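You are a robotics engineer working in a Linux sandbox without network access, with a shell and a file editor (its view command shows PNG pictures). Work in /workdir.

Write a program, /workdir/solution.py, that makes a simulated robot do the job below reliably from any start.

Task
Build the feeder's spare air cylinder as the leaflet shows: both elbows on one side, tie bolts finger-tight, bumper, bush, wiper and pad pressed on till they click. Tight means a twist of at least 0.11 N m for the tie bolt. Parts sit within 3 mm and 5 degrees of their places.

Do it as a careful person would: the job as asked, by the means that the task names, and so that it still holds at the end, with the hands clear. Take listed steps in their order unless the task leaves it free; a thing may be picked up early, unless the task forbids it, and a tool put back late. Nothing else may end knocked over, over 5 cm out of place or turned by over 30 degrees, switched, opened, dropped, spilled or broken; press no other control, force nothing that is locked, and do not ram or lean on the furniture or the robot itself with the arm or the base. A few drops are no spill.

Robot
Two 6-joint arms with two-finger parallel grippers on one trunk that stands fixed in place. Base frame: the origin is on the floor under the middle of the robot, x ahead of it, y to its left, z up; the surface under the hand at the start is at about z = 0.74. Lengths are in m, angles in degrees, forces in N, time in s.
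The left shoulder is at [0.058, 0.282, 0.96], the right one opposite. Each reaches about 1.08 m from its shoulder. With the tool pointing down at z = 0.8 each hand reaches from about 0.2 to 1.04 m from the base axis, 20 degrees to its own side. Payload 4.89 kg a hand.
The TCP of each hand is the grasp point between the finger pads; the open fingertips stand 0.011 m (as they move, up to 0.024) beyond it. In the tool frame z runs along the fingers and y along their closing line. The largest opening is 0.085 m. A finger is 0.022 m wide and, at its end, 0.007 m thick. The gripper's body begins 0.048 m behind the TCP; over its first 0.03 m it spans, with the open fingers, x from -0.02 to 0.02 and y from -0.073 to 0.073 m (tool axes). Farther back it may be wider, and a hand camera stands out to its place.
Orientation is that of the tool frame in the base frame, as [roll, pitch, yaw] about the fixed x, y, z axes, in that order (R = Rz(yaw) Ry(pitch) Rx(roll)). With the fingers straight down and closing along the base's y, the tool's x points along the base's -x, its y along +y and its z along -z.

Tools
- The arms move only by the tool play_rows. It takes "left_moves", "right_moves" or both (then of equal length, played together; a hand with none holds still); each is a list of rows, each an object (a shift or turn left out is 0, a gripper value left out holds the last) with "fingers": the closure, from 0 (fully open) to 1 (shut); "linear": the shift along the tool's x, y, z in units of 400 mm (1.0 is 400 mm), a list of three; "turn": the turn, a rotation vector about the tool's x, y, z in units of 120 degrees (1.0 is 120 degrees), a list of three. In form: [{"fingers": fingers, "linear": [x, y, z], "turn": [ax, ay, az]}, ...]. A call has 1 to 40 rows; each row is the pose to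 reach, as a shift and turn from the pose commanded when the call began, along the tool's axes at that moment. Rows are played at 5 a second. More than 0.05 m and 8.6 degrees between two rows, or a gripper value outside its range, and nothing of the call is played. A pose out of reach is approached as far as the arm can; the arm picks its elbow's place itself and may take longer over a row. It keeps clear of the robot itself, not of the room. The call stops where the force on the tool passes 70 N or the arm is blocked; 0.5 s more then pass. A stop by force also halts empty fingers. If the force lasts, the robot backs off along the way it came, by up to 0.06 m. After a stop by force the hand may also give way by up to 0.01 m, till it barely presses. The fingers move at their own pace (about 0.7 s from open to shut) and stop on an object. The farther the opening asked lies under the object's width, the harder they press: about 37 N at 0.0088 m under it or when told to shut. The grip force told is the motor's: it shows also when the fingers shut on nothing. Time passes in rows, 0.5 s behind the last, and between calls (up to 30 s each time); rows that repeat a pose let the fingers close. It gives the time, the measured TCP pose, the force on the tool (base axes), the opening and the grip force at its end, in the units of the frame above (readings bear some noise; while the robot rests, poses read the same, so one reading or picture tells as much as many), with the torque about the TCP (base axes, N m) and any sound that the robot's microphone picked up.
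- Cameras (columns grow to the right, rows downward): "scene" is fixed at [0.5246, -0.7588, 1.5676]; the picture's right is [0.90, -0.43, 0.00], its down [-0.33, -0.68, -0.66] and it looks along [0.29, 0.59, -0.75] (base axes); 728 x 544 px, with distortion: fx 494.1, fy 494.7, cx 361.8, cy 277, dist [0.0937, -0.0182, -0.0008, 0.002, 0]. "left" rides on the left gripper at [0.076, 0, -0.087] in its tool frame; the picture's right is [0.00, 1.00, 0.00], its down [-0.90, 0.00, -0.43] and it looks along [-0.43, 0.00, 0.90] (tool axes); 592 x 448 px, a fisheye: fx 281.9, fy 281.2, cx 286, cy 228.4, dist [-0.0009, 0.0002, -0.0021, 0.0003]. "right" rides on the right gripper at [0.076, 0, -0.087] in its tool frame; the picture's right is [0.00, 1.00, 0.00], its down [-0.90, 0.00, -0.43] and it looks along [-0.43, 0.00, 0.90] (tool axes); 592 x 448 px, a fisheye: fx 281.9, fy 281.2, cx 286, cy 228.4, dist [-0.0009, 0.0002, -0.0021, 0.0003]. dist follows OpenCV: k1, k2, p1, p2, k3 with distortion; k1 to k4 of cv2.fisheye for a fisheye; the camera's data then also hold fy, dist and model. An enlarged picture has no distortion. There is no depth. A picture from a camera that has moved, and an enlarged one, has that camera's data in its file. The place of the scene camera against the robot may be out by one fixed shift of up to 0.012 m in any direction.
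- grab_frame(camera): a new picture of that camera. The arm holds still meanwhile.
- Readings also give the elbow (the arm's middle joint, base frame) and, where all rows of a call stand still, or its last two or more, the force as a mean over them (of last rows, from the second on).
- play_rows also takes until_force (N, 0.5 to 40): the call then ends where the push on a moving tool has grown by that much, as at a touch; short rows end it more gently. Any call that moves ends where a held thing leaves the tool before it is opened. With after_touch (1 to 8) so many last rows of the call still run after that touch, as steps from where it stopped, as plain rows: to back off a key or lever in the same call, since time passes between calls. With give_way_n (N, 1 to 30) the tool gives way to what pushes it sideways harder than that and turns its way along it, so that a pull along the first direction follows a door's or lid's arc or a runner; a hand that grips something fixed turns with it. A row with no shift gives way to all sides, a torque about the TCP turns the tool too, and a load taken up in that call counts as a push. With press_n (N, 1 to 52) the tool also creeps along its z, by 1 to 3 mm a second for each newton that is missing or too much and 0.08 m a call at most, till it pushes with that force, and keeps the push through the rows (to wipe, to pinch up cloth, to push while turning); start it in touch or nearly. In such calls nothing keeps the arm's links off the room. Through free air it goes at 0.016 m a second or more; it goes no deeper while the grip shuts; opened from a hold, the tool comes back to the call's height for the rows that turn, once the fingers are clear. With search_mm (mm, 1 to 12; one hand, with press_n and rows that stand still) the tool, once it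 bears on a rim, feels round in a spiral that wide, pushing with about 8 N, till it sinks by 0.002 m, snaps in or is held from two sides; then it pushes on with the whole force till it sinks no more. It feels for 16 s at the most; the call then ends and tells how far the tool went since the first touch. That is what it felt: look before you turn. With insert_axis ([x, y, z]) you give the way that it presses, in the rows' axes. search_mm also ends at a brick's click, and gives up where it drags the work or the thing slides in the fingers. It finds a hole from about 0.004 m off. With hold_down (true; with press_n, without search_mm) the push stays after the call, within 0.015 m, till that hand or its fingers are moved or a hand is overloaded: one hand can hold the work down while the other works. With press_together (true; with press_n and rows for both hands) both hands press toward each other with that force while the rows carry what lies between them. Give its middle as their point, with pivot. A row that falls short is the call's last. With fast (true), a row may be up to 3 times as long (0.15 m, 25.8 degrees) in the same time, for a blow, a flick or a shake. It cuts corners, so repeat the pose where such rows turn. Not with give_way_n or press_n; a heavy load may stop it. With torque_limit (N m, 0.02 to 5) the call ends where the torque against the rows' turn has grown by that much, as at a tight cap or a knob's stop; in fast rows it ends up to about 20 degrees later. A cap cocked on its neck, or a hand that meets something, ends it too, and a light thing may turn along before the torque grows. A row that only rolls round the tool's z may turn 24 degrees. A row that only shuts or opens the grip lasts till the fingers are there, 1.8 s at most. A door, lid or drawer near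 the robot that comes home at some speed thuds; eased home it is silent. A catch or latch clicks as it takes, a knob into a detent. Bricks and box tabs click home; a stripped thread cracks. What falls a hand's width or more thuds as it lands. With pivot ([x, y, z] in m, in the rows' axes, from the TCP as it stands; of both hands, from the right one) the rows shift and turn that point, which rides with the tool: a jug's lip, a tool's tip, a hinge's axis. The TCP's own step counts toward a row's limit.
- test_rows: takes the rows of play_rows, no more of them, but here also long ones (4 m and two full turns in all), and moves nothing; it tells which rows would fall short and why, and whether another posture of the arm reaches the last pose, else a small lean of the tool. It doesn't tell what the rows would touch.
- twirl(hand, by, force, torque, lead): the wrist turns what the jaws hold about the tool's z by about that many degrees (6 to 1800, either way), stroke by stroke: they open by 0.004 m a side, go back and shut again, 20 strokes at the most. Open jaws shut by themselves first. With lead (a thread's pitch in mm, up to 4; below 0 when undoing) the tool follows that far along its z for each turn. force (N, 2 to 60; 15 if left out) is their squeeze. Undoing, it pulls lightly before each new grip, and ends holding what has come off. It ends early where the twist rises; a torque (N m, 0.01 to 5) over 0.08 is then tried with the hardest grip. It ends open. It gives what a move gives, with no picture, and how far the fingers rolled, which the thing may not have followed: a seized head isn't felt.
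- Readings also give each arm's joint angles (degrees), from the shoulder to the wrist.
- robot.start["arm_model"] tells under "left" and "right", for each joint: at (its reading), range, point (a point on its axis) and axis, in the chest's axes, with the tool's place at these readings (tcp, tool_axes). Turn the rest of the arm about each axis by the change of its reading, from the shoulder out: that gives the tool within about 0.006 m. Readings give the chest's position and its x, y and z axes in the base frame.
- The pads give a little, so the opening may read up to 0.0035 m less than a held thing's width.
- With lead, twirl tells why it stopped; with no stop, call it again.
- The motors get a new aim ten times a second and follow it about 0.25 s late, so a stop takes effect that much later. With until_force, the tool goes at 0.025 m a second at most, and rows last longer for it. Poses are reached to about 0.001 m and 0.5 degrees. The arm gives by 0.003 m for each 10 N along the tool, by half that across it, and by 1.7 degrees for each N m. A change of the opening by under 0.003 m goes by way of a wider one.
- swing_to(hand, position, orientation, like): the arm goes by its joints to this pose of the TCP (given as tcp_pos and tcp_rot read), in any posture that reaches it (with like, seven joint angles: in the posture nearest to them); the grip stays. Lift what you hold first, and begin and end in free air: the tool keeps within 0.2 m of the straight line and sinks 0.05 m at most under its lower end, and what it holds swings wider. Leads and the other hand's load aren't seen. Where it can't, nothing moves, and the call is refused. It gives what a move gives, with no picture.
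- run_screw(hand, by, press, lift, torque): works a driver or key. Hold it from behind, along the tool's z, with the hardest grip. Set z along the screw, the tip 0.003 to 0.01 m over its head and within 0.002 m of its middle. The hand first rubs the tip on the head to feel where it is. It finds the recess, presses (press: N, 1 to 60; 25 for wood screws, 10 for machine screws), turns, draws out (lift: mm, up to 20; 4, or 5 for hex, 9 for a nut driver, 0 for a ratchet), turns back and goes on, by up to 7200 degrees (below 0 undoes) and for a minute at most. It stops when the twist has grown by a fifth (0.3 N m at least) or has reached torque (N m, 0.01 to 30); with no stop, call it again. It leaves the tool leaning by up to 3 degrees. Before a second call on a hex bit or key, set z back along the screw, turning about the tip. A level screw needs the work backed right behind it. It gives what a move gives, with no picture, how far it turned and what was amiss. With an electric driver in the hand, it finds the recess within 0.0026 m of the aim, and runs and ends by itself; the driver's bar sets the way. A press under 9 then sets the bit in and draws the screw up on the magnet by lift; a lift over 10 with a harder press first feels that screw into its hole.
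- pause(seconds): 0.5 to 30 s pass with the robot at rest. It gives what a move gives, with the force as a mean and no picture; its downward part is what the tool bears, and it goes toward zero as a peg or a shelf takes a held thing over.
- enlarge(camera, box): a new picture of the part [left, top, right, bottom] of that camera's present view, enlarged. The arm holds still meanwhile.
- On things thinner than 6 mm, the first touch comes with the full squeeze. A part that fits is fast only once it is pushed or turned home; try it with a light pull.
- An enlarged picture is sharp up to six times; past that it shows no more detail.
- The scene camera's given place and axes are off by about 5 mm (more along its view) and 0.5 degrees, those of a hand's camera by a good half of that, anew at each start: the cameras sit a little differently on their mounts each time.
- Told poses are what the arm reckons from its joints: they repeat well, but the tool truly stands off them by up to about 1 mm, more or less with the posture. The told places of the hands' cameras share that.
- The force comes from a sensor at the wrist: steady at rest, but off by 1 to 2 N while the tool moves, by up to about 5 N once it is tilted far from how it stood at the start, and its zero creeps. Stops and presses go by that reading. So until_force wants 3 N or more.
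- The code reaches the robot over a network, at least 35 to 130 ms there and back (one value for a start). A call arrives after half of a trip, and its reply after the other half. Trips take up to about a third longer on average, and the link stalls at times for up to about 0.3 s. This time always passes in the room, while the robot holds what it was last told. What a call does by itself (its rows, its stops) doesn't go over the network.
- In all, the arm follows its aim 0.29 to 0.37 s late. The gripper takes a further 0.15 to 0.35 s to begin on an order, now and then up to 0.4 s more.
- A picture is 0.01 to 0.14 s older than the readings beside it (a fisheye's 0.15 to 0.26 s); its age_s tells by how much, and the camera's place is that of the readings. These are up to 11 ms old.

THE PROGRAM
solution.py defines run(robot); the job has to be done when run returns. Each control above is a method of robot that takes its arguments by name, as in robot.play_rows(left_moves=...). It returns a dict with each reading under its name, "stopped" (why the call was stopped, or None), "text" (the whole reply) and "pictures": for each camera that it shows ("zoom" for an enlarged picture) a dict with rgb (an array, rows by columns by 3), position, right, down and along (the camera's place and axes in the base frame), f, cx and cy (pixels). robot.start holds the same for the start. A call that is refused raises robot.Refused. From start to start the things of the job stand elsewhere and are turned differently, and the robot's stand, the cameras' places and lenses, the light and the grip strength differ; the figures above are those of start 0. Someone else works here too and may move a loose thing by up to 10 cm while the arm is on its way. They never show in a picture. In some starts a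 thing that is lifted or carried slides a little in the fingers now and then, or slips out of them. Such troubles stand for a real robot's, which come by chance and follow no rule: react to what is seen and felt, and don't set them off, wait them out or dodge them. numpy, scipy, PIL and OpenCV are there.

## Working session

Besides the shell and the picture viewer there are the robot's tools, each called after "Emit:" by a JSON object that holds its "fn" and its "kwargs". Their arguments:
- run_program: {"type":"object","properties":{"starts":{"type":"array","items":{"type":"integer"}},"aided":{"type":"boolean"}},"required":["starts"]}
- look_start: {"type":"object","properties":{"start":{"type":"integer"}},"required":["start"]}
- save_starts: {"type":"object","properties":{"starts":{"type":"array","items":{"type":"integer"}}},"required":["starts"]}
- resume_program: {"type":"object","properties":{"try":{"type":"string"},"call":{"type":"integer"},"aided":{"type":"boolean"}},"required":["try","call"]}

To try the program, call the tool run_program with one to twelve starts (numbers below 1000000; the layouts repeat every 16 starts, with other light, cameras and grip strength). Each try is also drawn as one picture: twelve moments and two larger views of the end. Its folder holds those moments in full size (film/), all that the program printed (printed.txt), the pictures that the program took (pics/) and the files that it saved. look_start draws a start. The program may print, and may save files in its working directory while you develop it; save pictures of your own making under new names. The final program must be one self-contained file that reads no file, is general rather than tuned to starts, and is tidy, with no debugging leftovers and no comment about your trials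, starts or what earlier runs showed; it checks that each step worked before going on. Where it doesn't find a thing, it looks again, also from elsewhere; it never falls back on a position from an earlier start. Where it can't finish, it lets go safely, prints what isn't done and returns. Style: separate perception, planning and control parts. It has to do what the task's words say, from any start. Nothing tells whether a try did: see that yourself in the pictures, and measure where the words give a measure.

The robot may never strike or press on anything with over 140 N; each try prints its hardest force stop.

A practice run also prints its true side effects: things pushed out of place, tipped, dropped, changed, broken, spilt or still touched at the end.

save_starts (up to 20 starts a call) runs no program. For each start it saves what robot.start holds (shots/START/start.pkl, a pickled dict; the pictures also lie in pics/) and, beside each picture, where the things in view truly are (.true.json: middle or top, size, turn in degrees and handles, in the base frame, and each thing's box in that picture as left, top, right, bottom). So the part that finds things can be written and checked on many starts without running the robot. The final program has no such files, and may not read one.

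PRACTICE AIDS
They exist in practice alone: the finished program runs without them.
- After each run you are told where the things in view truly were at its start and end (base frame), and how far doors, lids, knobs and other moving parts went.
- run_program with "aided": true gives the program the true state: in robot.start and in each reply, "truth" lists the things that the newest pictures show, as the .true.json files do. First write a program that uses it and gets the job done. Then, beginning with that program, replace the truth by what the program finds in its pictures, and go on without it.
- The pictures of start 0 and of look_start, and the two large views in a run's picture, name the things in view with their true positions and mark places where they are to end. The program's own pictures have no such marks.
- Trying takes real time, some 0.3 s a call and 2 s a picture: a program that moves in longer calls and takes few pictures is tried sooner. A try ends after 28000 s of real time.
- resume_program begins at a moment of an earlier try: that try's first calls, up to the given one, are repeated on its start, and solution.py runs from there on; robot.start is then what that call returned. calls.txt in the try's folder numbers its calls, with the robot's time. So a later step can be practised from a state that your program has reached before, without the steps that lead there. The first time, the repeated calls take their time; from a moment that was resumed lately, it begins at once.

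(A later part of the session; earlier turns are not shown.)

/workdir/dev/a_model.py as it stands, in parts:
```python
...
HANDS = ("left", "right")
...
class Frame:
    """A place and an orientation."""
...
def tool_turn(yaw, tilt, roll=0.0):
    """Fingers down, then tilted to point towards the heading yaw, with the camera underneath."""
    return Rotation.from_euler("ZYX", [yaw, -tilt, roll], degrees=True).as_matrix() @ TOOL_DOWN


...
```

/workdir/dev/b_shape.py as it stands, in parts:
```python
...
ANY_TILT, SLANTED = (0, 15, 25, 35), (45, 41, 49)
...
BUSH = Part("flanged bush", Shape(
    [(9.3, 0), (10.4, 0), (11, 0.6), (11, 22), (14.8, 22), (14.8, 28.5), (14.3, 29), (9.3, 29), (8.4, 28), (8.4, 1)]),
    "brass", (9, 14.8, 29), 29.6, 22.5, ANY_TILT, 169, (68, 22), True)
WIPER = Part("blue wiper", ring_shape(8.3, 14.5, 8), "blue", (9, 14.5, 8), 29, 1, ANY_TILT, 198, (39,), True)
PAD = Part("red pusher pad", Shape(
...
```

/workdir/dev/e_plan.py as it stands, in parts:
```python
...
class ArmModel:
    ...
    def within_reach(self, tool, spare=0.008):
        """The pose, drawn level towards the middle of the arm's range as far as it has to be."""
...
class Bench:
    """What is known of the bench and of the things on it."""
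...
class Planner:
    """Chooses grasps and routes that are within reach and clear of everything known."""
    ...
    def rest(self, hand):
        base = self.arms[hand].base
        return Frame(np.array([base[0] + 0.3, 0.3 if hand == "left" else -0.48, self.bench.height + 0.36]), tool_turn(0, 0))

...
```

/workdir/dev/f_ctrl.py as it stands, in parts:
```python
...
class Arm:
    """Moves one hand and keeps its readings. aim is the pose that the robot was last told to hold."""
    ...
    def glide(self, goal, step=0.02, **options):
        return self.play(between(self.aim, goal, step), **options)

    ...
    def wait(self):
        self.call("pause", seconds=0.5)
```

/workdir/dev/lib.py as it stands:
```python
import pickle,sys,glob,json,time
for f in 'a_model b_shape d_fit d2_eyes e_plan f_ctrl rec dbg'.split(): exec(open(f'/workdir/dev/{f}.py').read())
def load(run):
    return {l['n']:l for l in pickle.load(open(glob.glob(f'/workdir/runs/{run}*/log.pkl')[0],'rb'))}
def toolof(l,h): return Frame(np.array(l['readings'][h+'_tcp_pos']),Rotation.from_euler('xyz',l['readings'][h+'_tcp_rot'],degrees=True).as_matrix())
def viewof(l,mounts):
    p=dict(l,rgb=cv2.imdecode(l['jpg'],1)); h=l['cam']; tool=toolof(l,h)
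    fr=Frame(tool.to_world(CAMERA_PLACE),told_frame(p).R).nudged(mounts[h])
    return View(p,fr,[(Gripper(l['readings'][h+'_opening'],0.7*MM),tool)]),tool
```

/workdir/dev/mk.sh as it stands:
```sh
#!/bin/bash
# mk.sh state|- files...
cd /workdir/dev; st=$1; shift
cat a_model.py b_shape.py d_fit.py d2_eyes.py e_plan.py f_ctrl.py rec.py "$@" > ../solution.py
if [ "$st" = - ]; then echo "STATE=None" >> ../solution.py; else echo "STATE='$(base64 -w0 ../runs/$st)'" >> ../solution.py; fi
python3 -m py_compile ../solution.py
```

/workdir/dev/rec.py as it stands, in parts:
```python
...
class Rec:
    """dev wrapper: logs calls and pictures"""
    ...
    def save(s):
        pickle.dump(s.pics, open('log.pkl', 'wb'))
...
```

View /workdir/pics/m.png

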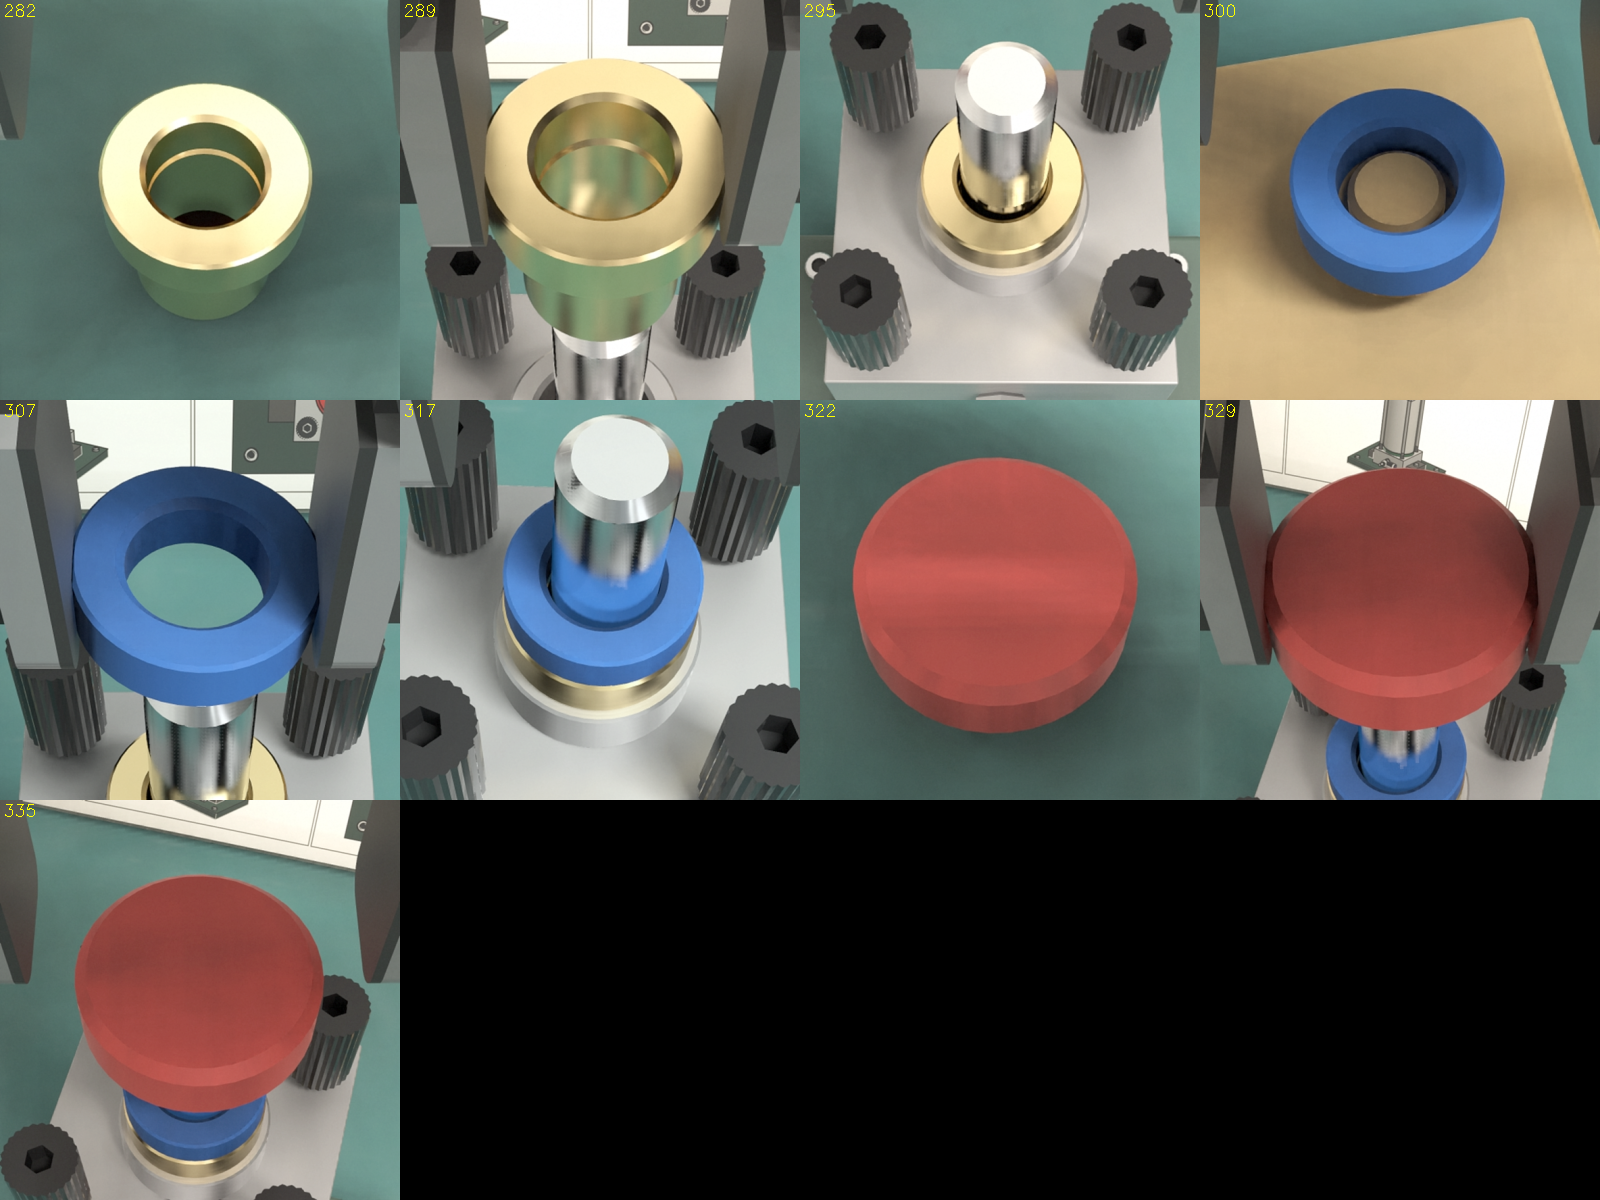

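Emit:
{"fn": "save_starts", "kwargs": {"starts": [16,17,18,19,20,21,22,23,24,25,26,27,28,29,30,31,32,33,34,35]}}

```text
shots/16: start.pkl, pics/000_scene.true.json, pics/000_right.true.json, pics/000_left.true.json
shots/17: start.pkl, pics/000_scene.true.json, pics/000_right.true.json, pics/000_left.true.json
shots/18: start.pkl, pics/000_scene.true.json, pics/000_right.true.json, pics/000_left.true.json
shots/19: start.pkl, pics/000_scene.true.json, pics/000_right.true.json, pics/000_left.true.json
shots/20: start.pkl, pics/000_scene.true.json, pics/000_right.true.json, pics/000_left.true.json
shots/21: start.pkl, pics/000_scene.true.json, pics/000_right.true.json, pics/000_left.true.json
shots/22: start.pkl, pics/000_scene.true.json, pics/000_right.true.json, pics/000_left.true.json
shots/23: start.pkl, pics/000_scene.true.json, pics/000_right.true.json, pics/000_left.true.json
shots/24: start.pkl, pics/000_scene.true.json, pics/000_right.true.json, pics/000_left.true.json
shots/25: start.pkl, pics/000_scene.true.json, pics/000_right.true.json, pics/000_left.true.json
shots/26: start.pkl, pics/000_scene.true.json, pics/000_right.true.json, pics/000_left.true.json
shots/27: start.pkl, pics/000_scene.true.json, pics/000_right.true.json, pics/000_left.true.json
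shots/28: start.pkl, pics/000_scene.true.json, pics/000_right.true.json, pics/000_left.true.json
shots/29: start.pkl, pics/000_scene.true.json, pics/000_right.true.json, pics/000_left.true.json
shots/30: start.pkl, pics/000_scene.true.json, pics/000_right.true.json, pics/000_left.true.json
shots/31: start.pkl, pics/000_scene.true.json, pics/000_right.true.json, pics/000_left.true.json
shots/32: start.pkl, pics/000_scene.true.json, pics/000_right.true.json, pics/000_left.true.json
shots/33: start.pkl, pics/000_scene.true.json, pics/000_right.true.json, pics/000_left.true.json
shots/34: start.pkl, pics/000_scene.true.json, pics/000_right.true.json, pics/000_left.true.json
shots/35: start.pkl, pics/000_scene.true.json, pics/000_right.true.json, pics/000_left.true.json
```

```bash
cd /workdir; ls -la --time-style=full-iso runs/024*/solution.py runs/024*/film.png runs/023*/film.png runs/025*/film.png | cut -c30-; cd dev; python3 - <<'E'
s=open('b_shape.py').read()
s=s.replace('(11, 22), (14.8, 22), (14.8, 28.5), (14.3, 29)','(11, 20), (14.5, 20), (14.5, 28.5), (14, 29)')
s=s.replace('(9, 14.8, 29), 29.6, 22.5, ANY_TILT, 169, (68, 22), True)','(9, 14.5, 29), 29, 21.5, ANY_TILT, 171, (66, 20), True)')
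s=s.replace('29, 1, ANY_TILT, 198, (39,), True)','29, 2.2, ANY_TILT, 200, (37,), True)')
open('b_shape.py','w').write(s)
import cv2,numpy as np
ims=[]
for s in (16,18,21,23,26,30):
    ims.append(np.vstack([cv2.imread(f'/workdir/shots/{s}/pics/000_{c}.png')[::-1,::-1][110:] for c in ('left','right')]))
cv2.imwrite('/workdir/pics/m.png',np.vstack([np.hstack(ims[:3]),np.hstack(ims[3:])]))
E
```

```text
578 1970-01-01 00:00:00.000000000 +0000 runs/023_start11/film.png
010 1970-01-01 00:00:00.000000000 +0000 runs/024_start11/film.png
635 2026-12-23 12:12:53.446053103 +0000 runs/024_start11/solution.py
764 1970-01-01 00:00:00.000000000 +0000 runs/025_start11/film.png
```

View /workdir/pics/m.png

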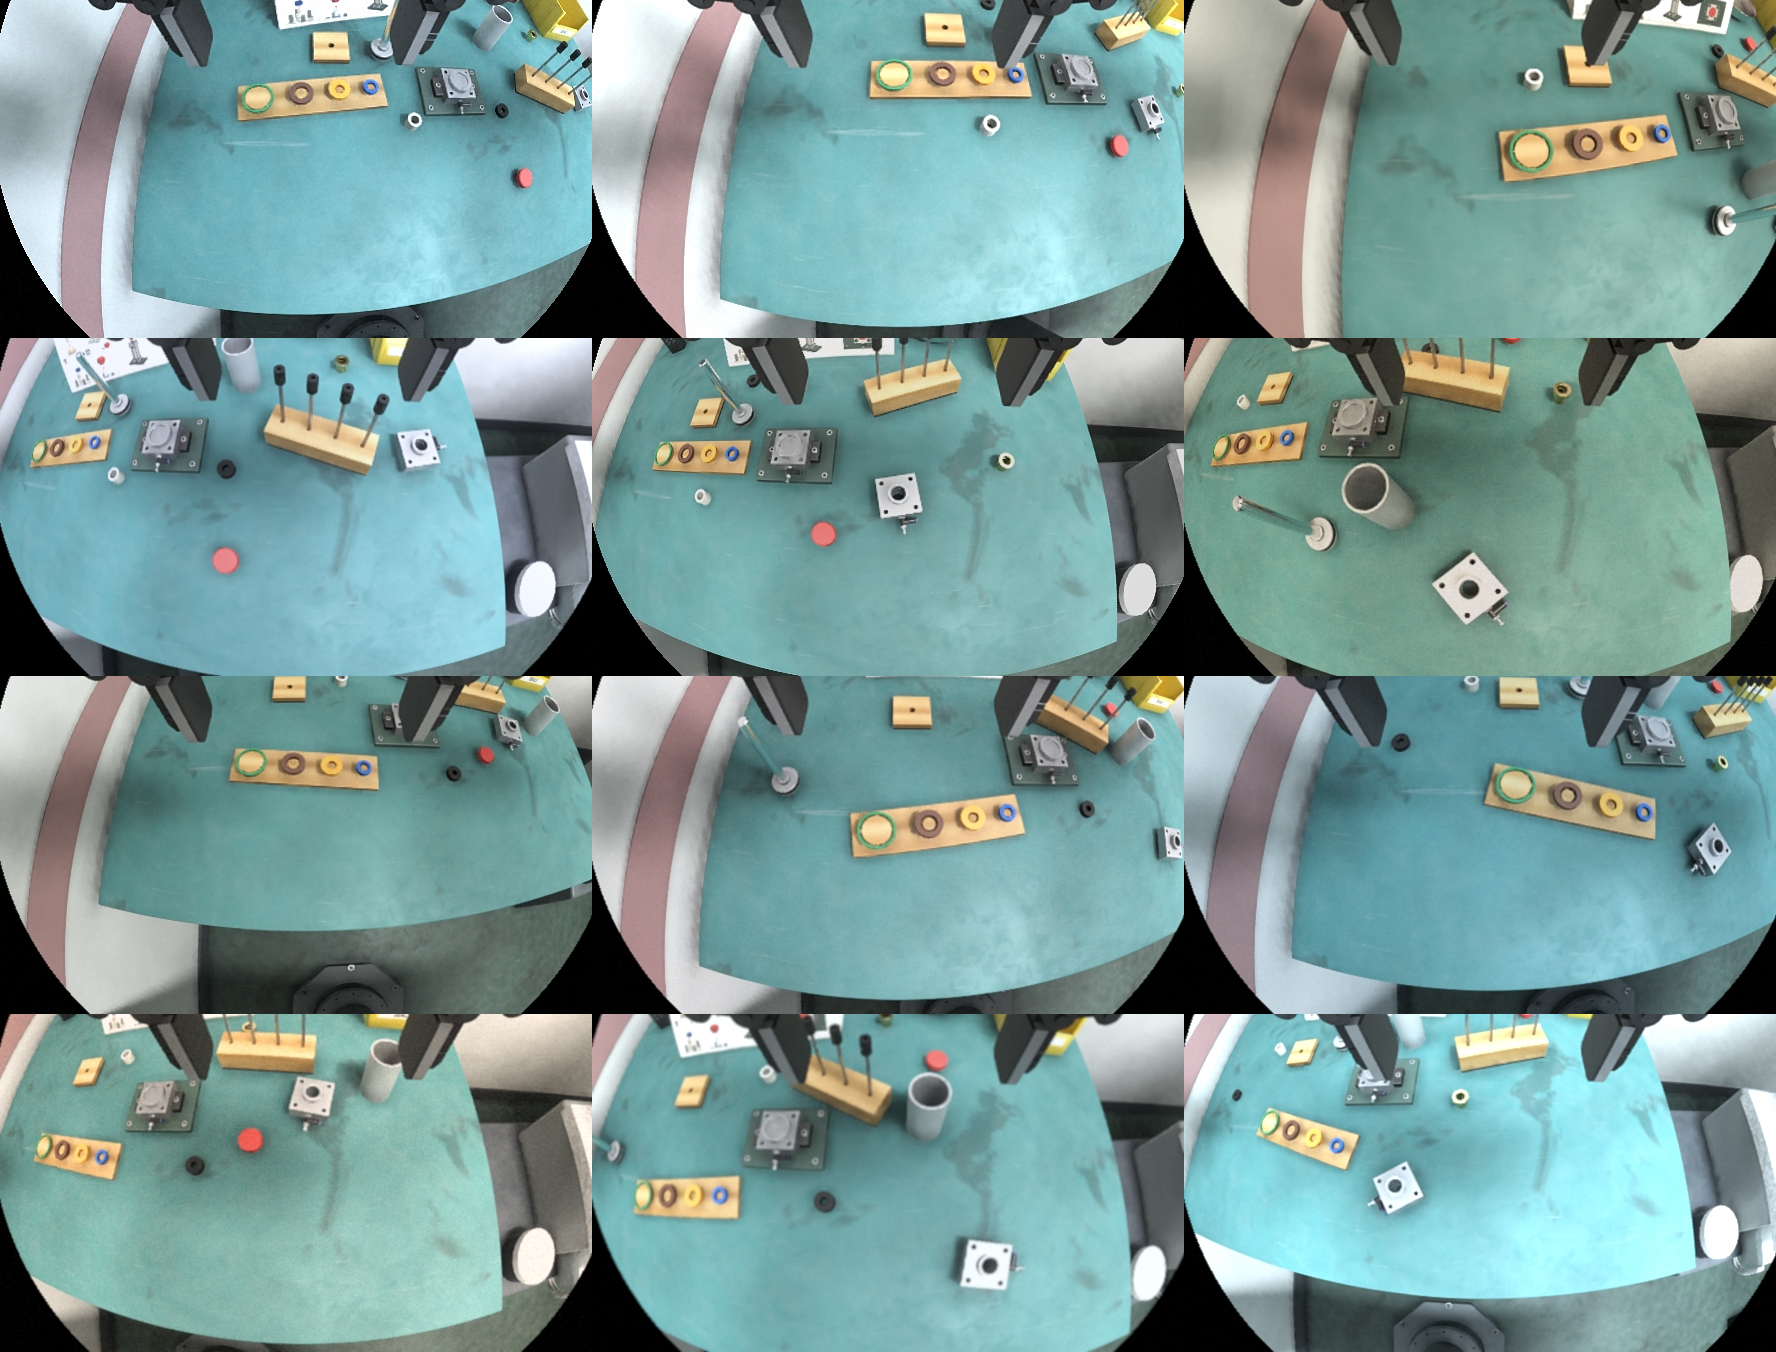

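```bash
cd /workdir/dev; cat > t3.py <<'E'
exec(open('/workdir/dev/lib.py').read())
S=[pickle.load(open(f'/workdir/shots/{k}/start.pkl','rb')) for k in range(36)]
for k in ('left_tcp_pos','right_tcp_pos','left_tcp_rot','chest position','left_opening'):
    a=np.abs(np.array([s[k] for s in S])); print(k,a.min(0),a.max(0))
print(np.array([s['chest axes'][0] for s in S]).min(0),np.array([s['chest axes'][0] for s in S]).max(0))
pl=Planner(S[0],Bench(.74))
for z in (0.76,0.96,1.05,1.1,1.14):
  print(z,[[round(float(pl.arms[h].within_reach(Frame(np.array([1.08,y,z]),tool_turn(0,t))).p[0]),3) if pl.arms[h].within_reach(Frame(np.array([1.08,y,z]),tool_turn(0,t))) else None for t in (0,15,25,45)] for h,y in (('left',0.33),('left',0),('right',-0.4))])
print([ (round(s['pictures']['left']['f']),round(s['pictures']['right']['f']),s['pictures']['left']['rgb'].shape[0]) for s in S])
E
python3 t3.py; cat > m3.py <<'E'
def run(robot):
    robot = Rec(robot); bench = Bench(0.74); planner = Planner(robot.start, bench); rd = dict(robot.start)
    arms = {h: Arm(robot, h, rd, planner) for h in HANDS}
    for h in HANDS: arms[h].glide(planner.rest(h), 0.04)
    for h, spots in (('left', [(0.58, 0.3, 0), (0.88, 0.3, 5), (0.88, 0.0, 5)]), ('right', [(0.58, -0.36, 0), (0.88, -0.36, 5), (0.58, -0.02, 0)])):
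        arm = arms[h]
        for x, y, t in spots:
            arm.glide(planner.arms[h].within_reach(Frame(np.array([x, y, 1.09]), tool_turn(0, t))), 0.04); arm.wait(); robot.grab_frame(camera=h)
        arm.glide(planner.rest(h), 0.04)
    robot.save()
E
./mk.sh - m3.py
```

```text
left_tcp_pos [0.481 0.167 1.028] [0.693 0.509 1.133]
right_tcp_pos [0.395 0.072 1.028] [0.671 0.597 1.135]
left_tcp_rot [179.7   0.  179.8] [180.    0.2 180. ]
chest position [0.   0.   0.96] [0.   0.   0.96]
left_opening 0.085 0.0853
[ 1. -0.  0.] [1. 0. 0.]
0.76 [[0.97, 1.03, 1.065, 1.08], [0.904, 0.96, 0.988, 1.02], [0.975, 1.035, 1.07, 1.08]]
0.96 [[0.936, 1.005, 1.045, 1.08], [0.872, 0.932, 0.969, 1.02], [0.94, 1.01, 1.05, 1.08]]
1.05 [[0.901, 0.975, 1.02, 1.08], [None, 0.904, 0.946, 1.006], [0.905, 0.98, 1.025, 1.08]]
1.1 [[0.876, 0.955, 1.0, 1.08], [None, 0.886, 0.927, 0.992], [0.88, 0.96, 1.005, 1.08]]
1.14 [[0.856, 0.936, 0.985, 1.065], [None, 0.867, 0.909, 0.978], [0.86, 0.935, 0.985, 1.07]]
[(282, 282, 448), (282, 282, 448), (282, 282, 448), (282, 282, 448), (282, 282, 448), (282, 282, 448), (282, 282, 448), (282, 282, 448), (282, 282, 448), (282, 282, 448), (282, 282, 448), (282, 282, 448), (282, 282, 448), (282, 282, 448), (282, 282, 448), (282, 282, 448), (282, 282, 448), (282, 282, 448), (282, 282, 448), (282, 282, 448), (282, 282, 448), (282, 282, 448), (282, 282, 448), (282, 282, 448), (282, 282, 448), (282, 282, 448), (282, 282, 448), (282, 282, 448), (282, 282, 448), (282, 282, 448), (282, 282, 448), (282, 282, 448), (282, 282, 448), (282, 282, 448), (282, 282, 448), (282, 282, 448)]
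```

Emit:
{"fn": "run_program", "kwargs": {"starts": [16,17,18,19,20,21,22,23,24,25,26,30], "aided": true}}

```text
start 16: the program ran to its end; ended at 36 s after 22 calls; force stops 0; side effects: none; picture: runs/027_start16/film.png
truly, at the start (base frame, m): green seal middle [0.752, 0.35, 0.76], turned -84.0 degrees; black cushion middle [0.728, -0.164, 0.746], turned -51.0 degrees; piston rod middle [0.866, 0.105, 0.833], turned -145.0 degrees; brown sensing ring middle [0.76, 0.27, 0.762], turned -84.0 degrees; white stop tube middle [0.706, 0.064, 0.751], turned -139.0 degrees; barrel middle [0.92, -0.18, 0.795], turned 167.0 degrees; front cap middle [0.76, -0.509, 0.761], turned 7.0 degrees; orange bumper middle [0.767, 0.201, 0.762], turned -84.0 degrees; flanged bush middle [0.953, -0.372, 0.754], turned -175.0 degrees; blue wiper middle [0.773, 0.141, 0.762], turned -84.0 degrees; red pusher pad middle [0.573, -0.178, 0.751], turned -144.0 degrees; tie bolt middle [0.797, -0.264, 0.831], turned -109.0 degrees; tie bolt middle [0.782, -0.306, 0.831], turned -109.0 degrees; tie bolt middle [0.767, -0.349, 0.831], turned -109.0 degrees; tie bolt middle [0.753, -0.391, 0.831], turned -109.0 degrees; bolt holder middle [0.774, -0.325, 0.765], turned -109.0 degrees
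truly, at the end (base frame, m): green seal middle [0.752, 0.35, 0.76], turned -84.0 degrees; black cushion middle [0.728, -0.164, 0.746], turned -51.0 degrees; piston rod middle [0.866, 0.105, 0.833], turned -145.0 degrees; brown sensing ring middle [0.76, 0.27, 0.762], turned -84.0 degrees; white stop tube middle [0.706, 0.064, 0.751], turned -139.0 degrees; barrel middle [0.92, -0.18, 0.795], turned 167.0 degrees; front cap middle [0.76, -0.509, 0.761], turned 7.0 degrees; orange bumper middle [0.767, 0.201, 0.762], turned -84.0 degrees; flanged bush middle [0.953, -0.372, 0.754], turned -175.0 degrees; blue wiper middle [0.773, 0.141, 0.762], turned -84.0 degrees; red pusher pad middle [0.573, -0.178, 0.751], turned -144.0 degrees; tie bolt middle [0.797, -0.264, 0.831], turned -109.0 degrees; tie bolt middle [0.782, -0.306, 0.831], turned -109.0 degrees; tie bolt middle [0.767, -0.349, 0.831], turned -109.0 degrees; tie bolt middle [0.753, -0.391, 0.831], turned -109.0 degrees

start 17: the program ran to its end; ended at 35 s after 22 calls; force stops 0; side effects: none; picture: runs/027_start17/film.png
truly, at the start (base frame, m): green seal middle [0.695, 0.458, 0.76], turned -80.0 degrees; black cushion middle [0.892, 0.488, 0.746], turned -174.0 degrees; piston rod middle [0.653, 0.151, 0.833], turned 67.0 degrees; brown sensing ring middle [0.709, 0.379, 0.762], turned -80.0 degrees; white stop tube middle [0.958, 0.118, 0.751], turned -98.0 degrees; barrel middle [0.693, -0.223, 0.795], turned -179.0 degrees; front cap middle [0.588, -0.187, 0.761], turned 56.0 degrees; orange bumper middle [0.721, 0.31, 0.762], turned -80.0 degrees; flanged bush middle [0.752, -0.408, 0.754], turned 45.0 degrees; blue wiper middle [0.731, 0.251, 0.762], turned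 -80.0 degrees; red pusher pad middle [0.957, -0.294, 0.751], turned 166.0 degrees; tie bolt middle [0.79, -0.109, 0.831], turned -68.0 degrees; tie bolt middle [0.806, -0.151, 0.831], turned -68.0 degrees; tie bolt middle [0.823, -0.193, 0.831], turned -68.0 degrees; tie bolt middle [0.839, -0.234, 0.831], turned -68.0 degrees; peg board middle [0.712, 0.36, 0.751], turned -80.0 degrees
truly, at the end (base frame, m): green seal middle [0.695, 0.458, 0.76], turned -80.0 degrees; black cushion middle [0.892, 0.488, 0.746], turned -174.0 degrees; piston rod middle [0.653, 0.151, 0.833], turned 67.0 degrees; brown sensing ring middle [0.709, 0.379, 0.762], turned -80.0 degrees; white stop tube middle [0.958, 0.118, 0.751], turned -98.0 degrees; barrel middle [0.693, -0.223, 0.795], turned -179.0 degrees; front cap middle [0.588, -0.187, 0.761], turned 56.0 degrees; orange bumper middle [0.721, 0.31, 0.762], turned -80.0 degrees; flanged bush middle [0.752, -0.408, 0.754], turned 45.0 degrees; blue wiper middle [0.731, 0.251, 0.762], turned -80.0 degrees; red pusher pad middle [0.957, -0.294, 0.751], turned 166.0 degrees; tie bolt middle [0.79, -0.109, 0.831], turned -68.0 degrees; tie bolt middle [0.806, -0.151, 0.831], turned -68.0 degrees; tie bolt middle [0.823, -0.193, 0.831], turned -68.0 degrees; tie bolt middle [0.839, -0.234, 0.831], turned -68.0 degrees

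start 18: the program ran to its end; ended at 34 s after 22 calls; force stops 0; side effects: none; picture: runs/027_start18/film.png
truly, at the start (base frame, m): green seal middle [0.665, 0.404, 0.76], turned -89.0 degrees; black cushion middle [0.86, 0.206, 0.746], turned -37.0 degrees; piston rod middle [0.76, 0.196, 0.833], turned 129.0 degrees; brown sensing ring middle [0.666, 0.324, 0.762], turned -89.0 degrees; white stop tube middle [0.578, 0.252, 0.751], turned -138.0 degrees; barrel middle [0.838, 0.094, 0.795], turned -168.0 degrees; front cap middle [0.581, -0.133, 0.761], turned -80.0 degrees; orange bumper middle [0.667, 0.254, 0.762], turned -89.0 degrees; flanged bush middle [0.656, -0.321, 0.754], turned -159.0 degrees; blue wiper middle [0.668, 0.194, 0.762], turned -89.0 degrees; red pusher pad middle [0.53, -0.01, 0.751], turned 37.0 degrees; tie bolt middle [0.794, -0.094, 0.831], turned -70.0 degrees; tie bolt middle [0.809, -0.137, 0.831], turned -70.0 degrees; tie bolt middle [0.825, -0.179, 0.831], turned -70.0 degrees; tie bolt middle [0.841, -0.221, 0.831], turned -70.0 degrees; peg board middle [0.666, 0.304, 0.751], turned -89.0 degrees
truly, at the end (base frame, m): green seal middle [0.665, 0.404, 0.76], turned -89.0 degrees; black cushion middle [0.86, 0.206, 0.746], turned -37.0 degrees; piston rod middle [0.76, 0.196, 0.833], turned 129.0 degrees; brown sensing ring middle [0.666, 0.324, 0.762], turned -89.0 degrees; white stop tube middle [0.578, 0.252, 0.751], turned -138.0 degrees; barrel middle [0.838, 0.094, 0.795], turned -168.0 degrees; front cap middle [0.581, -0.133, 0.761], turned -80.0 degrees; orange bumper middle [0.667, 0.254, 0.762], turned -89.0 degrees; flanged bush middle [0.656, -0.321, 0.754], turned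 -159.0 degrees; blue wiper middle [0.668, 0.194, 0.762], turned -89.0 degrees; red pusher pad middle [0.53, -0.01, 0.751], turned 37.0 degrees; tie bolt middle [0.794, -0.094, 0.831], turned -70.0 degrees; tie bolt middle [0.809, -0.137, 0.831], turned -70.0 degrees; tie bolt middle [0.825, -0.179, 0.831], turned -70.0 degrees; tie bolt middle [0.841, -0.221, 0.831], turned -70.0 degrees

start 19: the program ran to its end; ended at 32 s after 22 calls; force stops 0; side effects: none; picture: runs/027_start19/film.png
truly, at the start (base frame, m): green seal middle [0.717, 0.354, 0.76], turned -90.0 degrees; black cushion middle [0.716, 0.08, 0.746], turned -79.0 degrees; piston rod middle [0.866, -0.033, 0.833], turned -67.0 degrees; brown sensing ring middle [0.716, 0.274, 0.762], turned -90.0 degrees; white stop tube middle [0.921, 0.081, 0.751], turned -46.0 degrees; barrel middle [0.595, -0.003, 0.795], turned -41.0 degrees; front cap middle [0.584, -0.223, 0.761], turned 145.0 degrees; orange bumper middle [0.716, 0.204, 0.762], turned -90.0 degrees; flanged bush middle [0.62, -0.121, 0.754], turned -98.0 degrees; blue wiper middle [0.715, 0.144, 0.762], turned -90.0 degrees; red pusher pad middle [0.635, -0.414, 0.751], turned 110.0 degrees; tie bolt middle [0.866, -0.168, 0.831], turned -75.0 degrees; tie bolt middle [0.878, -0.211, 0.831], turned -75.0 degrees; tie bolt middle [0.889, -0.255, 0.831], turned -75.0 degrees; tie bolt middle [0.901, -0.298, 0.831], turned -75.0 degrees; peg board middle [0.716, 0.254, 0.751], turned -90.0 degrees
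truly, at the end (base frame, m): green seal middle [0.717, 0.354, 0.76], turned -90.0 degrees; black cushion middle [0.716, 0.08, 0.746], turned -79.0 degrees; piston rod middle [0.866, -0.033, 0.833], turned -67.0 degrees; brown sensing ring middle [0.716, 0.274, 0.762], turned -90.0 degrees; white stop tube middle [0.921, 0.081, 0.751], turned -46.0 degrees; barrel middle [0.595, -0.003, 0.795], turned -41.0 degrees; front cap middle [0.584, -0.223, 0.761], turned 145.0 degrees; orange bumper middle [0.716, 0.204, 0.762], turned -90.0 degrees; flanged bush middle [0.62, -0.121, 0.754], turned -98.0 degrees; blue wiper middle [0.715, 0.144, 0.762], turned -90.0 degrees; red pusher pad middle [0.635, -0.414, 0.751], turned 110.0 degrees; tie bolt middle [0.866, -0.168, 0.831], turned -75.0 degrees; tie bolt middle [0.878, -0.211, 0.831], turned -75.0 degrees; tie bolt middle [0.889, -0.255, 0.831], turned -75.0 degrees; tie bolt middle [0.901, -0.298, 0.831], turned -75.0 degrees

start 20: the program ran to its end; ended at 32 s after 22 calls; force stops 0; side effects: none; picture: runs/027_start20/film.png
truly, at the start (base frame, m): green seal middle [0.737, 0.332, 0.76], turned -100.0 degrees; black cushion middle [0.77, -0.151, 0.746], turned -62.0 degrees; piston rod middle [0.98, 0.271, 0.833], turned -13.0 degrees; brown sensing ring middle [0.722, 0.253, 0.762], turned -100.0 degrees; white stop tube middle [0.831, 0.381, 0.751], turned 145.0 degrees; barrel middle [0.866, 0.078, 0.795], turned 29.0 degrees; front cap middle [0.784, -0.528, 0.761], turned -105.0 degrees; orange bumper middle [0.71, 0.184, 0.762], turned -100.0 degrees; flanged bush middle [0.743, -0.216, 0.754], turned 159.0 degrees; blue wiper middle [0.699, 0.125, 0.762], turned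 -100.0 degrees; red pusher pad middle [0.766, -0.289, 0.751], turned -35.0 degrees; tie bolt middle [0.894, -0.119, 0.831], turned -64.0 degrees; tie bolt middle [0.914, -0.159, 0.831], turned -64.0 degrees; tie bolt middle [0.933, -0.2, 0.831], turned -64.0 degrees; tie bolt middle [0.953, -0.24, 0.831], turned -64.0 degrees; peg board middle [0.719, 0.233, 0.751], turned -100.0 degrees
truly, at the end (base frame, m): green seal middle [0.737, 0.332, 0.76], turned -100.0 degrees; black cushion middle [0.77, -0.151, 0.746], turned -62.0 degrees; piston rod middle [0.98, 0.271, 0.833], turned -13.0 degrees; brown sensing ring middle [0.722, 0.253, 0.762], turned -100.0 degrees; white stop tube middle [0.831, 0.381, 0.751], turned 145.0 degrees; barrel middle [0.866, 0.078, 0.795], turned 29.0 degrees; front cap middle [0.784, -0.528, 0.761], turned -105.0 degrees; orange bumper middle [0.71, 0.184, 0.762], turned -100.0 degrees; flanged bush middle [0.743, -0.216, 0.754], turned 159.0 degrees; blue wiper middle [0.699, 0.125, 0.762], turned -100.0 degrees; red pusher pad middle [0.766, -0.289, 0.751], turned -35.0 degrees; tie bolt middle [0.894, -0.119, 0.831], turned -64.0 degrees; tie bolt middle [0.914, -0.159, 0.831], turned -64.0 degrees; tie bolt middle [0.933, -0.2, 0.831], turned -64.0 degrees; tie bolt middle [0.953, -0.24, 0.831], turned -64.0 degrees

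start 21: the program ran to its end; ended at 37 s after 22 calls; force stops 0; side effects: none; picture: runs/027_start21/film.png
truly, at the start (base frame, m): green seal middle [0.63, 0.415, 0.76], turned -85.0 degrees; black cushion middle [0.839, -0.037, 0.746], turned 171.0 degrees; piston rod middle [0.493, 0.094, 0.833], turned 82.0 degrees; brown sensing ring middle [0.637, 0.335, 0.762], turned -85.0 degrees; white stop tube middle [0.746, 0.403, 0.751], turned 120.0 degrees; barrel middle [0.541, -0.016, 0.795], turned -130.0 degrees; front cap middle [0.427, -0.135, 0.761], turned -50.0 degrees; orange bumper middle [0.643, 0.265, 0.762], turned -85.0 degrees; flanged bush middle [0.73, -0.265, 0.754], turned -34.0 degrees; blue wiper middle [0.648, 0.206, 0.762], turned -85.0 degrees; red pusher pad middle [0.873, -0.19, 0.751], turned 8.0 degrees; tie bolt middle [0.769, -0.023, 0.831], turned -105.0 degrees; tie bolt middle [0.757, -0.066, 0.831], turned -105.0 degrees; tie bolt middle [0.746, -0.11, 0.831], turned -105.0 degrees; tie bolt middle [0.735, -0.153, 0.831], turned -105.0 degrees; peg board middle [0.639, 0.315, 0.751], turned -85.0 degrees
truly, at the end (base frame, m): green seal middle [0.63, 0.415, 0.76], turned -85.0 degrees; black cushion middle [0.839, -0.037, 0.746], turned 171.0 degrees; piston rod middle [0.493, 0.094, 0.833], turned 82.0 degrees; brown sensing ring middle [0.637, 0.335, 0.762], turned -85.0 degrees; white stop tube middle [0.746, 0.403, 0.751], turned 120.0 degrees; barrel middle [0.541, -0.016, 0.795], turned -130.0 degrees; front cap middle [0.427, -0.135, 0.761], turned -50.0 degrees; orange bumper middle [0.643, 0.265, 0.762], turned -85.0 degrees; flanged bush middle [0.73, -0.265, 0.754], turned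 -34.0 degrees; blue wiper middle [0.648, 0.206, 0.762], turned -85.0 degrees; red pusher pad middle [0.873, -0.19, 0.751], turned 8.0 degrees; tie bolt middle [0.769, -0.023, 0.831], turned -105.0 degrees; tie bolt middle [0.757, -0.066, 0.831], turned -105.0 degrees; tie bolt middle [0.746, -0.11, 0.831], turned -105.0 degrees; tie bolt middle [0.735, -0.153, 0.831], turned -105.0 degrees; peg board middle [0.639, 0.315, 0.751], turned -85.0 degrees

start 22: the program ran to its end; ended at 34 s after 22 calls; force stops 0; side effects: none; picture: runs/027_start22/film.png
truly, at the start (base frame, m): green seal middle [0.559, 0.214, 0.76], turned -113.0 degrees; black cushion middle [0.756, -0.041, 0.746], turned -68.0 degrees; piston rod middle [0.887, 0.29, 0.833], turned 62.0 degrees; brown sensing ring middle [0.528, 0.141, 0.762], turned -113.0 degrees; white stop tube middle [0.804, 0.387, 0.751], turned -26.0 degrees; barrel middle [0.79, 0.089, 0.795], turned -12.0 degrees; front cap middle [0.595, -0.221, 0.761], turned -117.0 degrees; orange bumper middle [0.5, 0.076, 0.762], turned -113.0 degrees; flanged bush middle [0.674, -0.476, 0.754], turned 62.0 degrees; blue wiper middle [0.476, 0.021, 0.762], turned -113.0 degrees; red pusher pad middle [0.628, -0.387, 0.751], turned 101.0 degrees; tie bolt middle [0.839, -0.061, 0.831], turned -87.0 degrees; tie bolt middle [0.841, -0.106, 0.831], turned -87.0 degrees; tie bolt middle [0.844, -0.151, 0.831], turned -87.0 degrees; tie bolt middle [0.846, -0.196, 0.831], turned -87.0 degrees; piston stand middle [0.775, 0.21, 0.748], turned -90.0 degrees
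truly, at the end (base frame, m): green seal middle [0.559, 0.214, 0.76], turned -113.0 degrees; black cushion middle [0.756, -0.041, 0.746], turned -68.0 degrees; piston rod middle [0.887, 0.29, 0.833], turned 62.0 degrees; brown sensing ring middle [0.528, 0.141, 0.762], turned -113.0 degrees; white stop tube middle [0.804, 0.387, 0.751], turned -26.0 degrees; barrel middle [0.79, 0.089, 0.795], turned -12.0 degrees; front cap middle [0.595, -0.221, 0.761], turned -117.0 degrees; orange bumper middle [0.5, 0.076, 0.762], turned -113.0 degrees; flanged bush middle [0.674, -0.476, 0.754], turned 62.0 degrees; blue wiper middle [0.476, 0.021, 0.762], turned -113.0 degrees; red pusher pad middle [0.628, -0.387, 0.751], turned 101.0 degrees; tie bolt middle [0.839, -0.061, 0.831], turned -87.0 degrees; tie bolt middle [0.841, -0.106, 0.831], turned -87.0 degrees; tie bolt middle [0.844, -0.151, 0.831], turned -87.0 degrees; tie bolt middle [0.846, -0.196, 0.831], turned -87.0 degrees; peg board middle [0.52, 0.122, 0.751], turned -113.0 degrees

start 23: the program ran to its end; ended at 34 s after 22 calls; force stops 0; side effects: none; picture: runs/027_start23/film.png
truly, at the start (base frame, m): green seal middle [0.723, 0.275, 0.76], turned -94.0 degrees; black cushion middle [0.708, -0.131, 0.746], turned -85.0 degrees; piston rod middle [0.997, -0.078, 0.833], turned -32.0 degrees; brown sensing ring middle [0.718, 0.195, 0.762], turned -94.0 degrees; white stop tube middle [0.954, 0.09, 0.751], turned -104.0 degrees; barrel middle [0.859, -0.446, 0.795], turned 176.0 degrees; front cap middle [0.813, -0.325, 0.761], turned -103.0 degrees; orange bumper middle [0.713, 0.126, 0.762], turned -94.0 degrees; flanged bush middle [0.996, -0.201, 0.754],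 turned -95.0 degrees; blue wiper middle [0.709, 0.066, 0.762], turned -94.0 degrees; red pusher pad middle [0.751, -0.227, 0.751], turned -62.0 degrees; tie bolt middle [0.936, -0.179, 0.831], turned -96.0 degrees; tie bolt middle [0.931, -0.224, 0.831], turned -96.0 degrees; tie bolt middle [0.927, -0.269, 0.831], turned -96.0 degrees; tie bolt middle [0.922, -0.314, 0.831], turned -96.0 degrees; peg board middle [0.717, 0.175, 0.751], turned -94.0 degrees
truly, at the end (base frame, m): green seal middle [0.723, 0.275, 0.76], turned -94.0 degrees; black cushion middle [0.708, -0.131, 0.746], turned -85.0 degrees; piston rod middle [0.997, -0.078, 0.833], turned -32.0 degrees; brown sensing ring middle [0.718, 0.195, 0.762], turned -94.0 degrees; white stop tube middle [0.954, 0.09, 0.751], turned -104.0 degrees; barrel middle [0.859, -0.446, 0.795], turned 176.0 degrees; front cap middle [0.813, -0.325, 0.761], turned -103.0 degrees; orange bumper middle [0.713, 0.126, 0.762], turned -94.0 degrees; flanged bush middle [0.996, -0.201, 0.754], turned -95.0 degrees; blue wiper middle [0.709, 0.066, 0.762], turned -94.0 degrees; red pusher pad middle [0.751, -0.227, 0.751], turned -62.0 degrees; tie bolt middle [0.936, -0.179, 0.831], turned -96.0 degrees; tie bolt middle [0.931, -0.224, 0.831], turned -96.0 degrees; tie bolt middle [0.927, -0.269, 0.831], turned -96.0 degrees; tie bolt middle [0.922, -0.314, 0.831], turned -96.0 degrees

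start 24: the program ran to its end; ended at 35 s after 22 calls; force stops 0; side effects: none; picture: runs/027_start24/film.png
truly, at the start (base frame, m): green seal middle [0.66, 0.383, 0.76], turned -116.0 degrees; black cushion middle [0.778, -0.077, 0.746], turned 18.0 degrees; piston rod middle [0.79, 0.098, 0.833], turned -86.0 degrees; brown sensing ring middle [0.624, 0.312, 0.762], turned -116.0 degrees; white stop tube middle [0.862, 0.055, 0.751], turned 1.0 degrees; barrel middle [0.735, -0.412, 0.795], turned -39.0 degrees; front cap middle [0.451, -0.339, 0.761], turned 155.0 degrees; orange bumper middle [0.593, 0.249, 0.762], turned -116.0 degrees; flanged bush middle [0.631, -0.184, 0.754], turned -138.0 degrees; blue wiper middle [0.567, 0.195, 0.762], turned -116.0 degrees; red pusher pad middle [0.454, -0.12, 0.751], turned 116.0 degrees; tie bolt middle [0.827, -0.16, 0.831], turned -84.0 degrees; tie bolt middle [0.832, -0.204, 0.831], turned -84.0 degrees; tie bolt middle [0.837, -0.249, 0.831], turned -84.0 degrees; tie bolt middle [0.841, -0.294, 0.831], turned -84.0 degrees; peg board middle [0.616, 0.294, 0.751], turned -116.0 degrees
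truly, at the end (base frame, m): green seal middle [0.66, 0.383, 0.76], turned -116.0 degrees; black cushion middle [0.778, -0.077, 0.746], turned 18.0 degrees; piston rod middle [0.79, 0.098, 0.833], turned -86.0 degrees; brown sensing ring middle [0.624, 0.312, 0.762], turned -116.0 degrees; white stop tube middle [0.862, 0.055, 0.751], turned 1.0 degrees; barrel middle [0.735, -0.412, 0.795], turned -39.0 degrees; front cap middle [0.451, -0.339, 0.761], turned 155.0 degrees; orange bumper middle [0.593, 0.249, 0.762], turned -116.0 degrees; flanged bush middle [0.631, -0.184, 0.754], turned -138.0 degrees; blue wiper middle [0.567, 0.195, 0.762], turned -116.0 degrees; red pusher pad middle [0.454, -0.12, 0.751], turned 116.0 degrees; tie bolt middle [0.827, -0.16, 0.831], turned -84.0 degrees; tie bolt middle [0.832, -0.204, 0.831], turned -84.0 degrees; tie bolt middle [0.837, -0.249, 0.831], turned -84.0 degrees; tie bolt middle [0.841, -0.294, 0.831], turned -84.0 degrees; peg board middle [0.616, 0.294, 0.751], turned -116.0 degrees

start 25: the program ran to its end; ended at 35 s after 22 calls; force stops 0; side effects: none; picture: runs/027_start25/film.png
truly, at the start (base frame, m): green seal middle [0.775, 0.343, 0.76], turned -90.0 degrees; black cushion middle [0.68, 0.298, 0.746], turned -22.0 degrees; piston rod middle [0.87, 0.147, 0.833], turned -161.0 degrees; brown sensing ring middle [0.774, 0.263, 0.762], turned -90.0 degrees; white stop tube middle [0.865, 0.388, 0.751], turned 165.0 degrees; barrel middle [0.805, -0.133, 0.795], turned 82.0 degrees; front cap middle [0.563, -0.242, 0.761], turned -25.0 degrees; orange bumper middle [0.774, 0.193, 0.762], turned -90.0 degrees; flanged bush middle [0.984, -0.301, 0.754], turned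 120.0 degrees; blue wiper middle [0.774, 0.133, 0.762], turned -90.0 degrees; red pusher pad middle [0.929, -0.047, 0.751], turned 11.0 degrees; tie bolt middle [0.776, -0.212, 0.831], turned -70.0 degrees; tie bolt middle [0.791, -0.254, 0.831], turned -70.0 degrees; tie bolt middle [0.807, -0.296, 0.831], turned -70.0 degrees; tie bolt middle [0.822, -0.339, 0.831], turned -70.0 degrees; peg board middle [0.774, 0.243, 0.751], turned -90.0 degrees
truly, at the end (base frame, m): green seal middle [0.775, 0.343, 0.76], turned -90.0 degrees; black cushion middle [0.68, 0.298, 0.746], turned -22.0 degrees; piston rod middle [0.87, 0.147, 0.833], turned -161.0 degrees; brown sensing ring middle [0.774, 0.263, 0.762], turned -90.0 degrees; white stop tube middle [0.865, 0.388, 0.751], turned 165.0 degrees; barrel middle [0.805, -0.133, 0.795], turned 82.0 degrees; front cap middle [0.563, -0.242, 0.761], turned -25.0 degrees; orange bumper middle [0.774, 0.193, 0.762], turned -90.0 degrees; flanged bush middle [0.984, -0.301, 0.754], turned 120.0 degrees; blue wiper middle [0.774, 0.133, 0.762], turned -90.0 degrees; red pusher pad middle [0.929, -0.047, 0.751], turned 11.0 degrees; tie bolt middle [0.776, -0.212, 0.831], turned -70.0 degrees; tie bolt middle [0.791, -0.254, 0.831], turned -70.0 degrees; tie bolt middle [0.807, -0.296, 0.831], turned -70.0 degrees; tie bolt middle [0.822, -0.339, 0.831], turned -70.0 degrees

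start 26: the program ran to its end; ended at 32 s after 22 calls; force stops 0; side effects: none; picture: runs/027_start26/film.png
truly, at the start (base frame, m): green seal middle [0.587, 0.269, 0.76], turned -83.0 degrees; black cushion middle [0.62, -0.121, 0.746], turned -127.0 degrees; piston rod middle [0.672, 0.429, 0.833], turned -103.0 degrees; brown sensing ring middle [0.597, 0.189, 0.762], turned -83.0 degrees; white stop tube middle [0.854, 0.02, 0.751], turned 25.0 degrees; barrel middle [0.751, -0.274, 0.795], turned 109.0 degrees; front cap middle [0.52, -0.369, 0.761], turned -12.0 degrees; orange bumper middle [0.606, 0.12, 0.762], turned -83.0 degrees; flanged bush middle [0.987, -0.206, 0.754], turned 6.0 degrees; blue wiper middle [0.613, 0.06, 0.762], turned -83.0 degrees; red pusher pad middle [0.877, -0.302, 0.751], turned -102.0 degrees; tie bolt middle [0.842, -0.069, 0.831], turned -117.0 degrees; tie bolt middle [0.822, -0.11, 0.831], turned -117.0 degrees; tie bolt middle [0.802, -0.15, 0.831], turned -117.0 degrees; tie bolt middle [0.782, -0.19, 0.831], turned -117.0 degrees; peg board middle [0.6, 0.169, 0.751], turned -83.0 degrees
truly, at the end (base frame, m): green seal middle [0.587, 0.269, 0.76], turned -83.0 degrees; black cushion middle [0.62, -0.121, 0.746], turned -127.0 degrees; piston rod middle [0.672, 0.429, 0.833], turned -103.0 degrees; brown sensing ring middle [0.597, 0.189, 0.762], turned -83.0 degrees; white stop tube middle [0.854, 0.02, 0.751], turned 25.0 degrees; barrel middle [0.751, -0.274, 0.795], turned 109.0 degrees; front cap middle [0.52, -0.369, 0.761], turned -12.0 degrees; orange bumper middle [0.606, 0.12, 0.762], turned -83.0 degrees; flanged bush middle [0.987, -0.206, 0.754], turned 6.0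 degrees; blue wiper middle [0.613, 0.06, 0.762], turned -83.0 degrees; red pusher pad middle [0.877, -0.302, 0.751], turned -102.0 degrees; tie bolt middle [0.842, -0.069, 0.831], turned -117.0 degrees; tie bolt middle [0.822, -0.11, 0.831], turned -117.0 degrees; tie bolt middle [0.802, -0.15, 0.831], turned -117.0 degrees; tie bolt middle [0.782, -0.19, 0.831], turned -117.0 degrees; peg board middle [0.6, 0.169, 0.751], turned -83.0 degrees

start 30: the program ran to its end; ended at 32 s after 22 calls; force stops 0; side effects: none; picture: runs/027_start30/film.png
truly, at the start (base frame, m): green seal middle [0.674, 0.326, 0.76], turned -103.0 degrees; black cushion middle [0.762, 0.519, 0.746], turned -76.0 degrees; piston rod middle [0.891, 0.184, 0.833], turned 137.0 degrees; brown sensing ring middle [0.655, 0.248, 0.762], turned -103.0 degrees; white stop tube middle [0.897, 0.4, 0.751], turned -126.0 degrees; barrel middle [0.893, 0.01, 0.795], turned -32.0 degrees; front cap middle [0.546, 0.0, 0.761], turned -150.0 degrees; orange bumper middle [0.639, 0.18, 0.762], turned -103.0 degrees; flanged bush middle [0.723, -0.11, 0.754], turned -128.0 degrees; blue wiper middle [0.625, 0.121, 0.762], turned -103.0 degrees; red pusher pad middle [0.972, -0.248, 0.751], turned 101.0 degrees; tie bolt middle [0.83, -0.122, 0.831], turned -76.0 degrees; tie bolt middle [0.84, -0.166, 0.831], turned -76.0 degrees; tie bolt middle [0.851, -0.209, 0.831], turned -76.0 degrees; tie bolt middle [0.862, -0.253, 0.831], turned -76.0 degrees; peg board middle [0.651, 0.228, 0.751], turned -103.0 degrees
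truly, at the end (base frame, m): green seal middle [0.674, 0.326, 0.76], turned -103.0 degrees; black cushion middle [0.762, 0.519, 0.746], turned -76.0 degrees; piston rod middle [0.891, 0.184, 0.833], turned 137.0 degrees; brown sensing ring middle [0.655, 0.248, 0.762], turned -103.0 degrees; white stop tube middle [0.897, 0.4, 0.751], turned -126.0 degrees; barrel middle [0.893, 0.01, 0.795], turned -32.0 degrees; front cap middle [0.546, 0.0, 0.761], turned -150.0 degrees; orange bumper middle [0.639, 0.18, 0.762], turned -103.0 degrees; flanged bush middle [0.723, -0.11, 0.754], turned -128.0 degrees; blue wiper middle [0.625, 0.121, 0.762], turned -103.0 degrees; red pusher pad middle [0.972, -0.248, 0.751], turned 101.0 degrees; tie bolt middle [0.83, -0.122, 0.831], turned -76.0 degrees; tie bolt middle [0.84, -0.166, 0.831], turned -76.0 degrees; tie bolt middle [0.851, -0.209, 0.831], turned -76.0 degrees; tie bolt middle [0.862, -0.253, 0.831], turned -76.0 degrees
```

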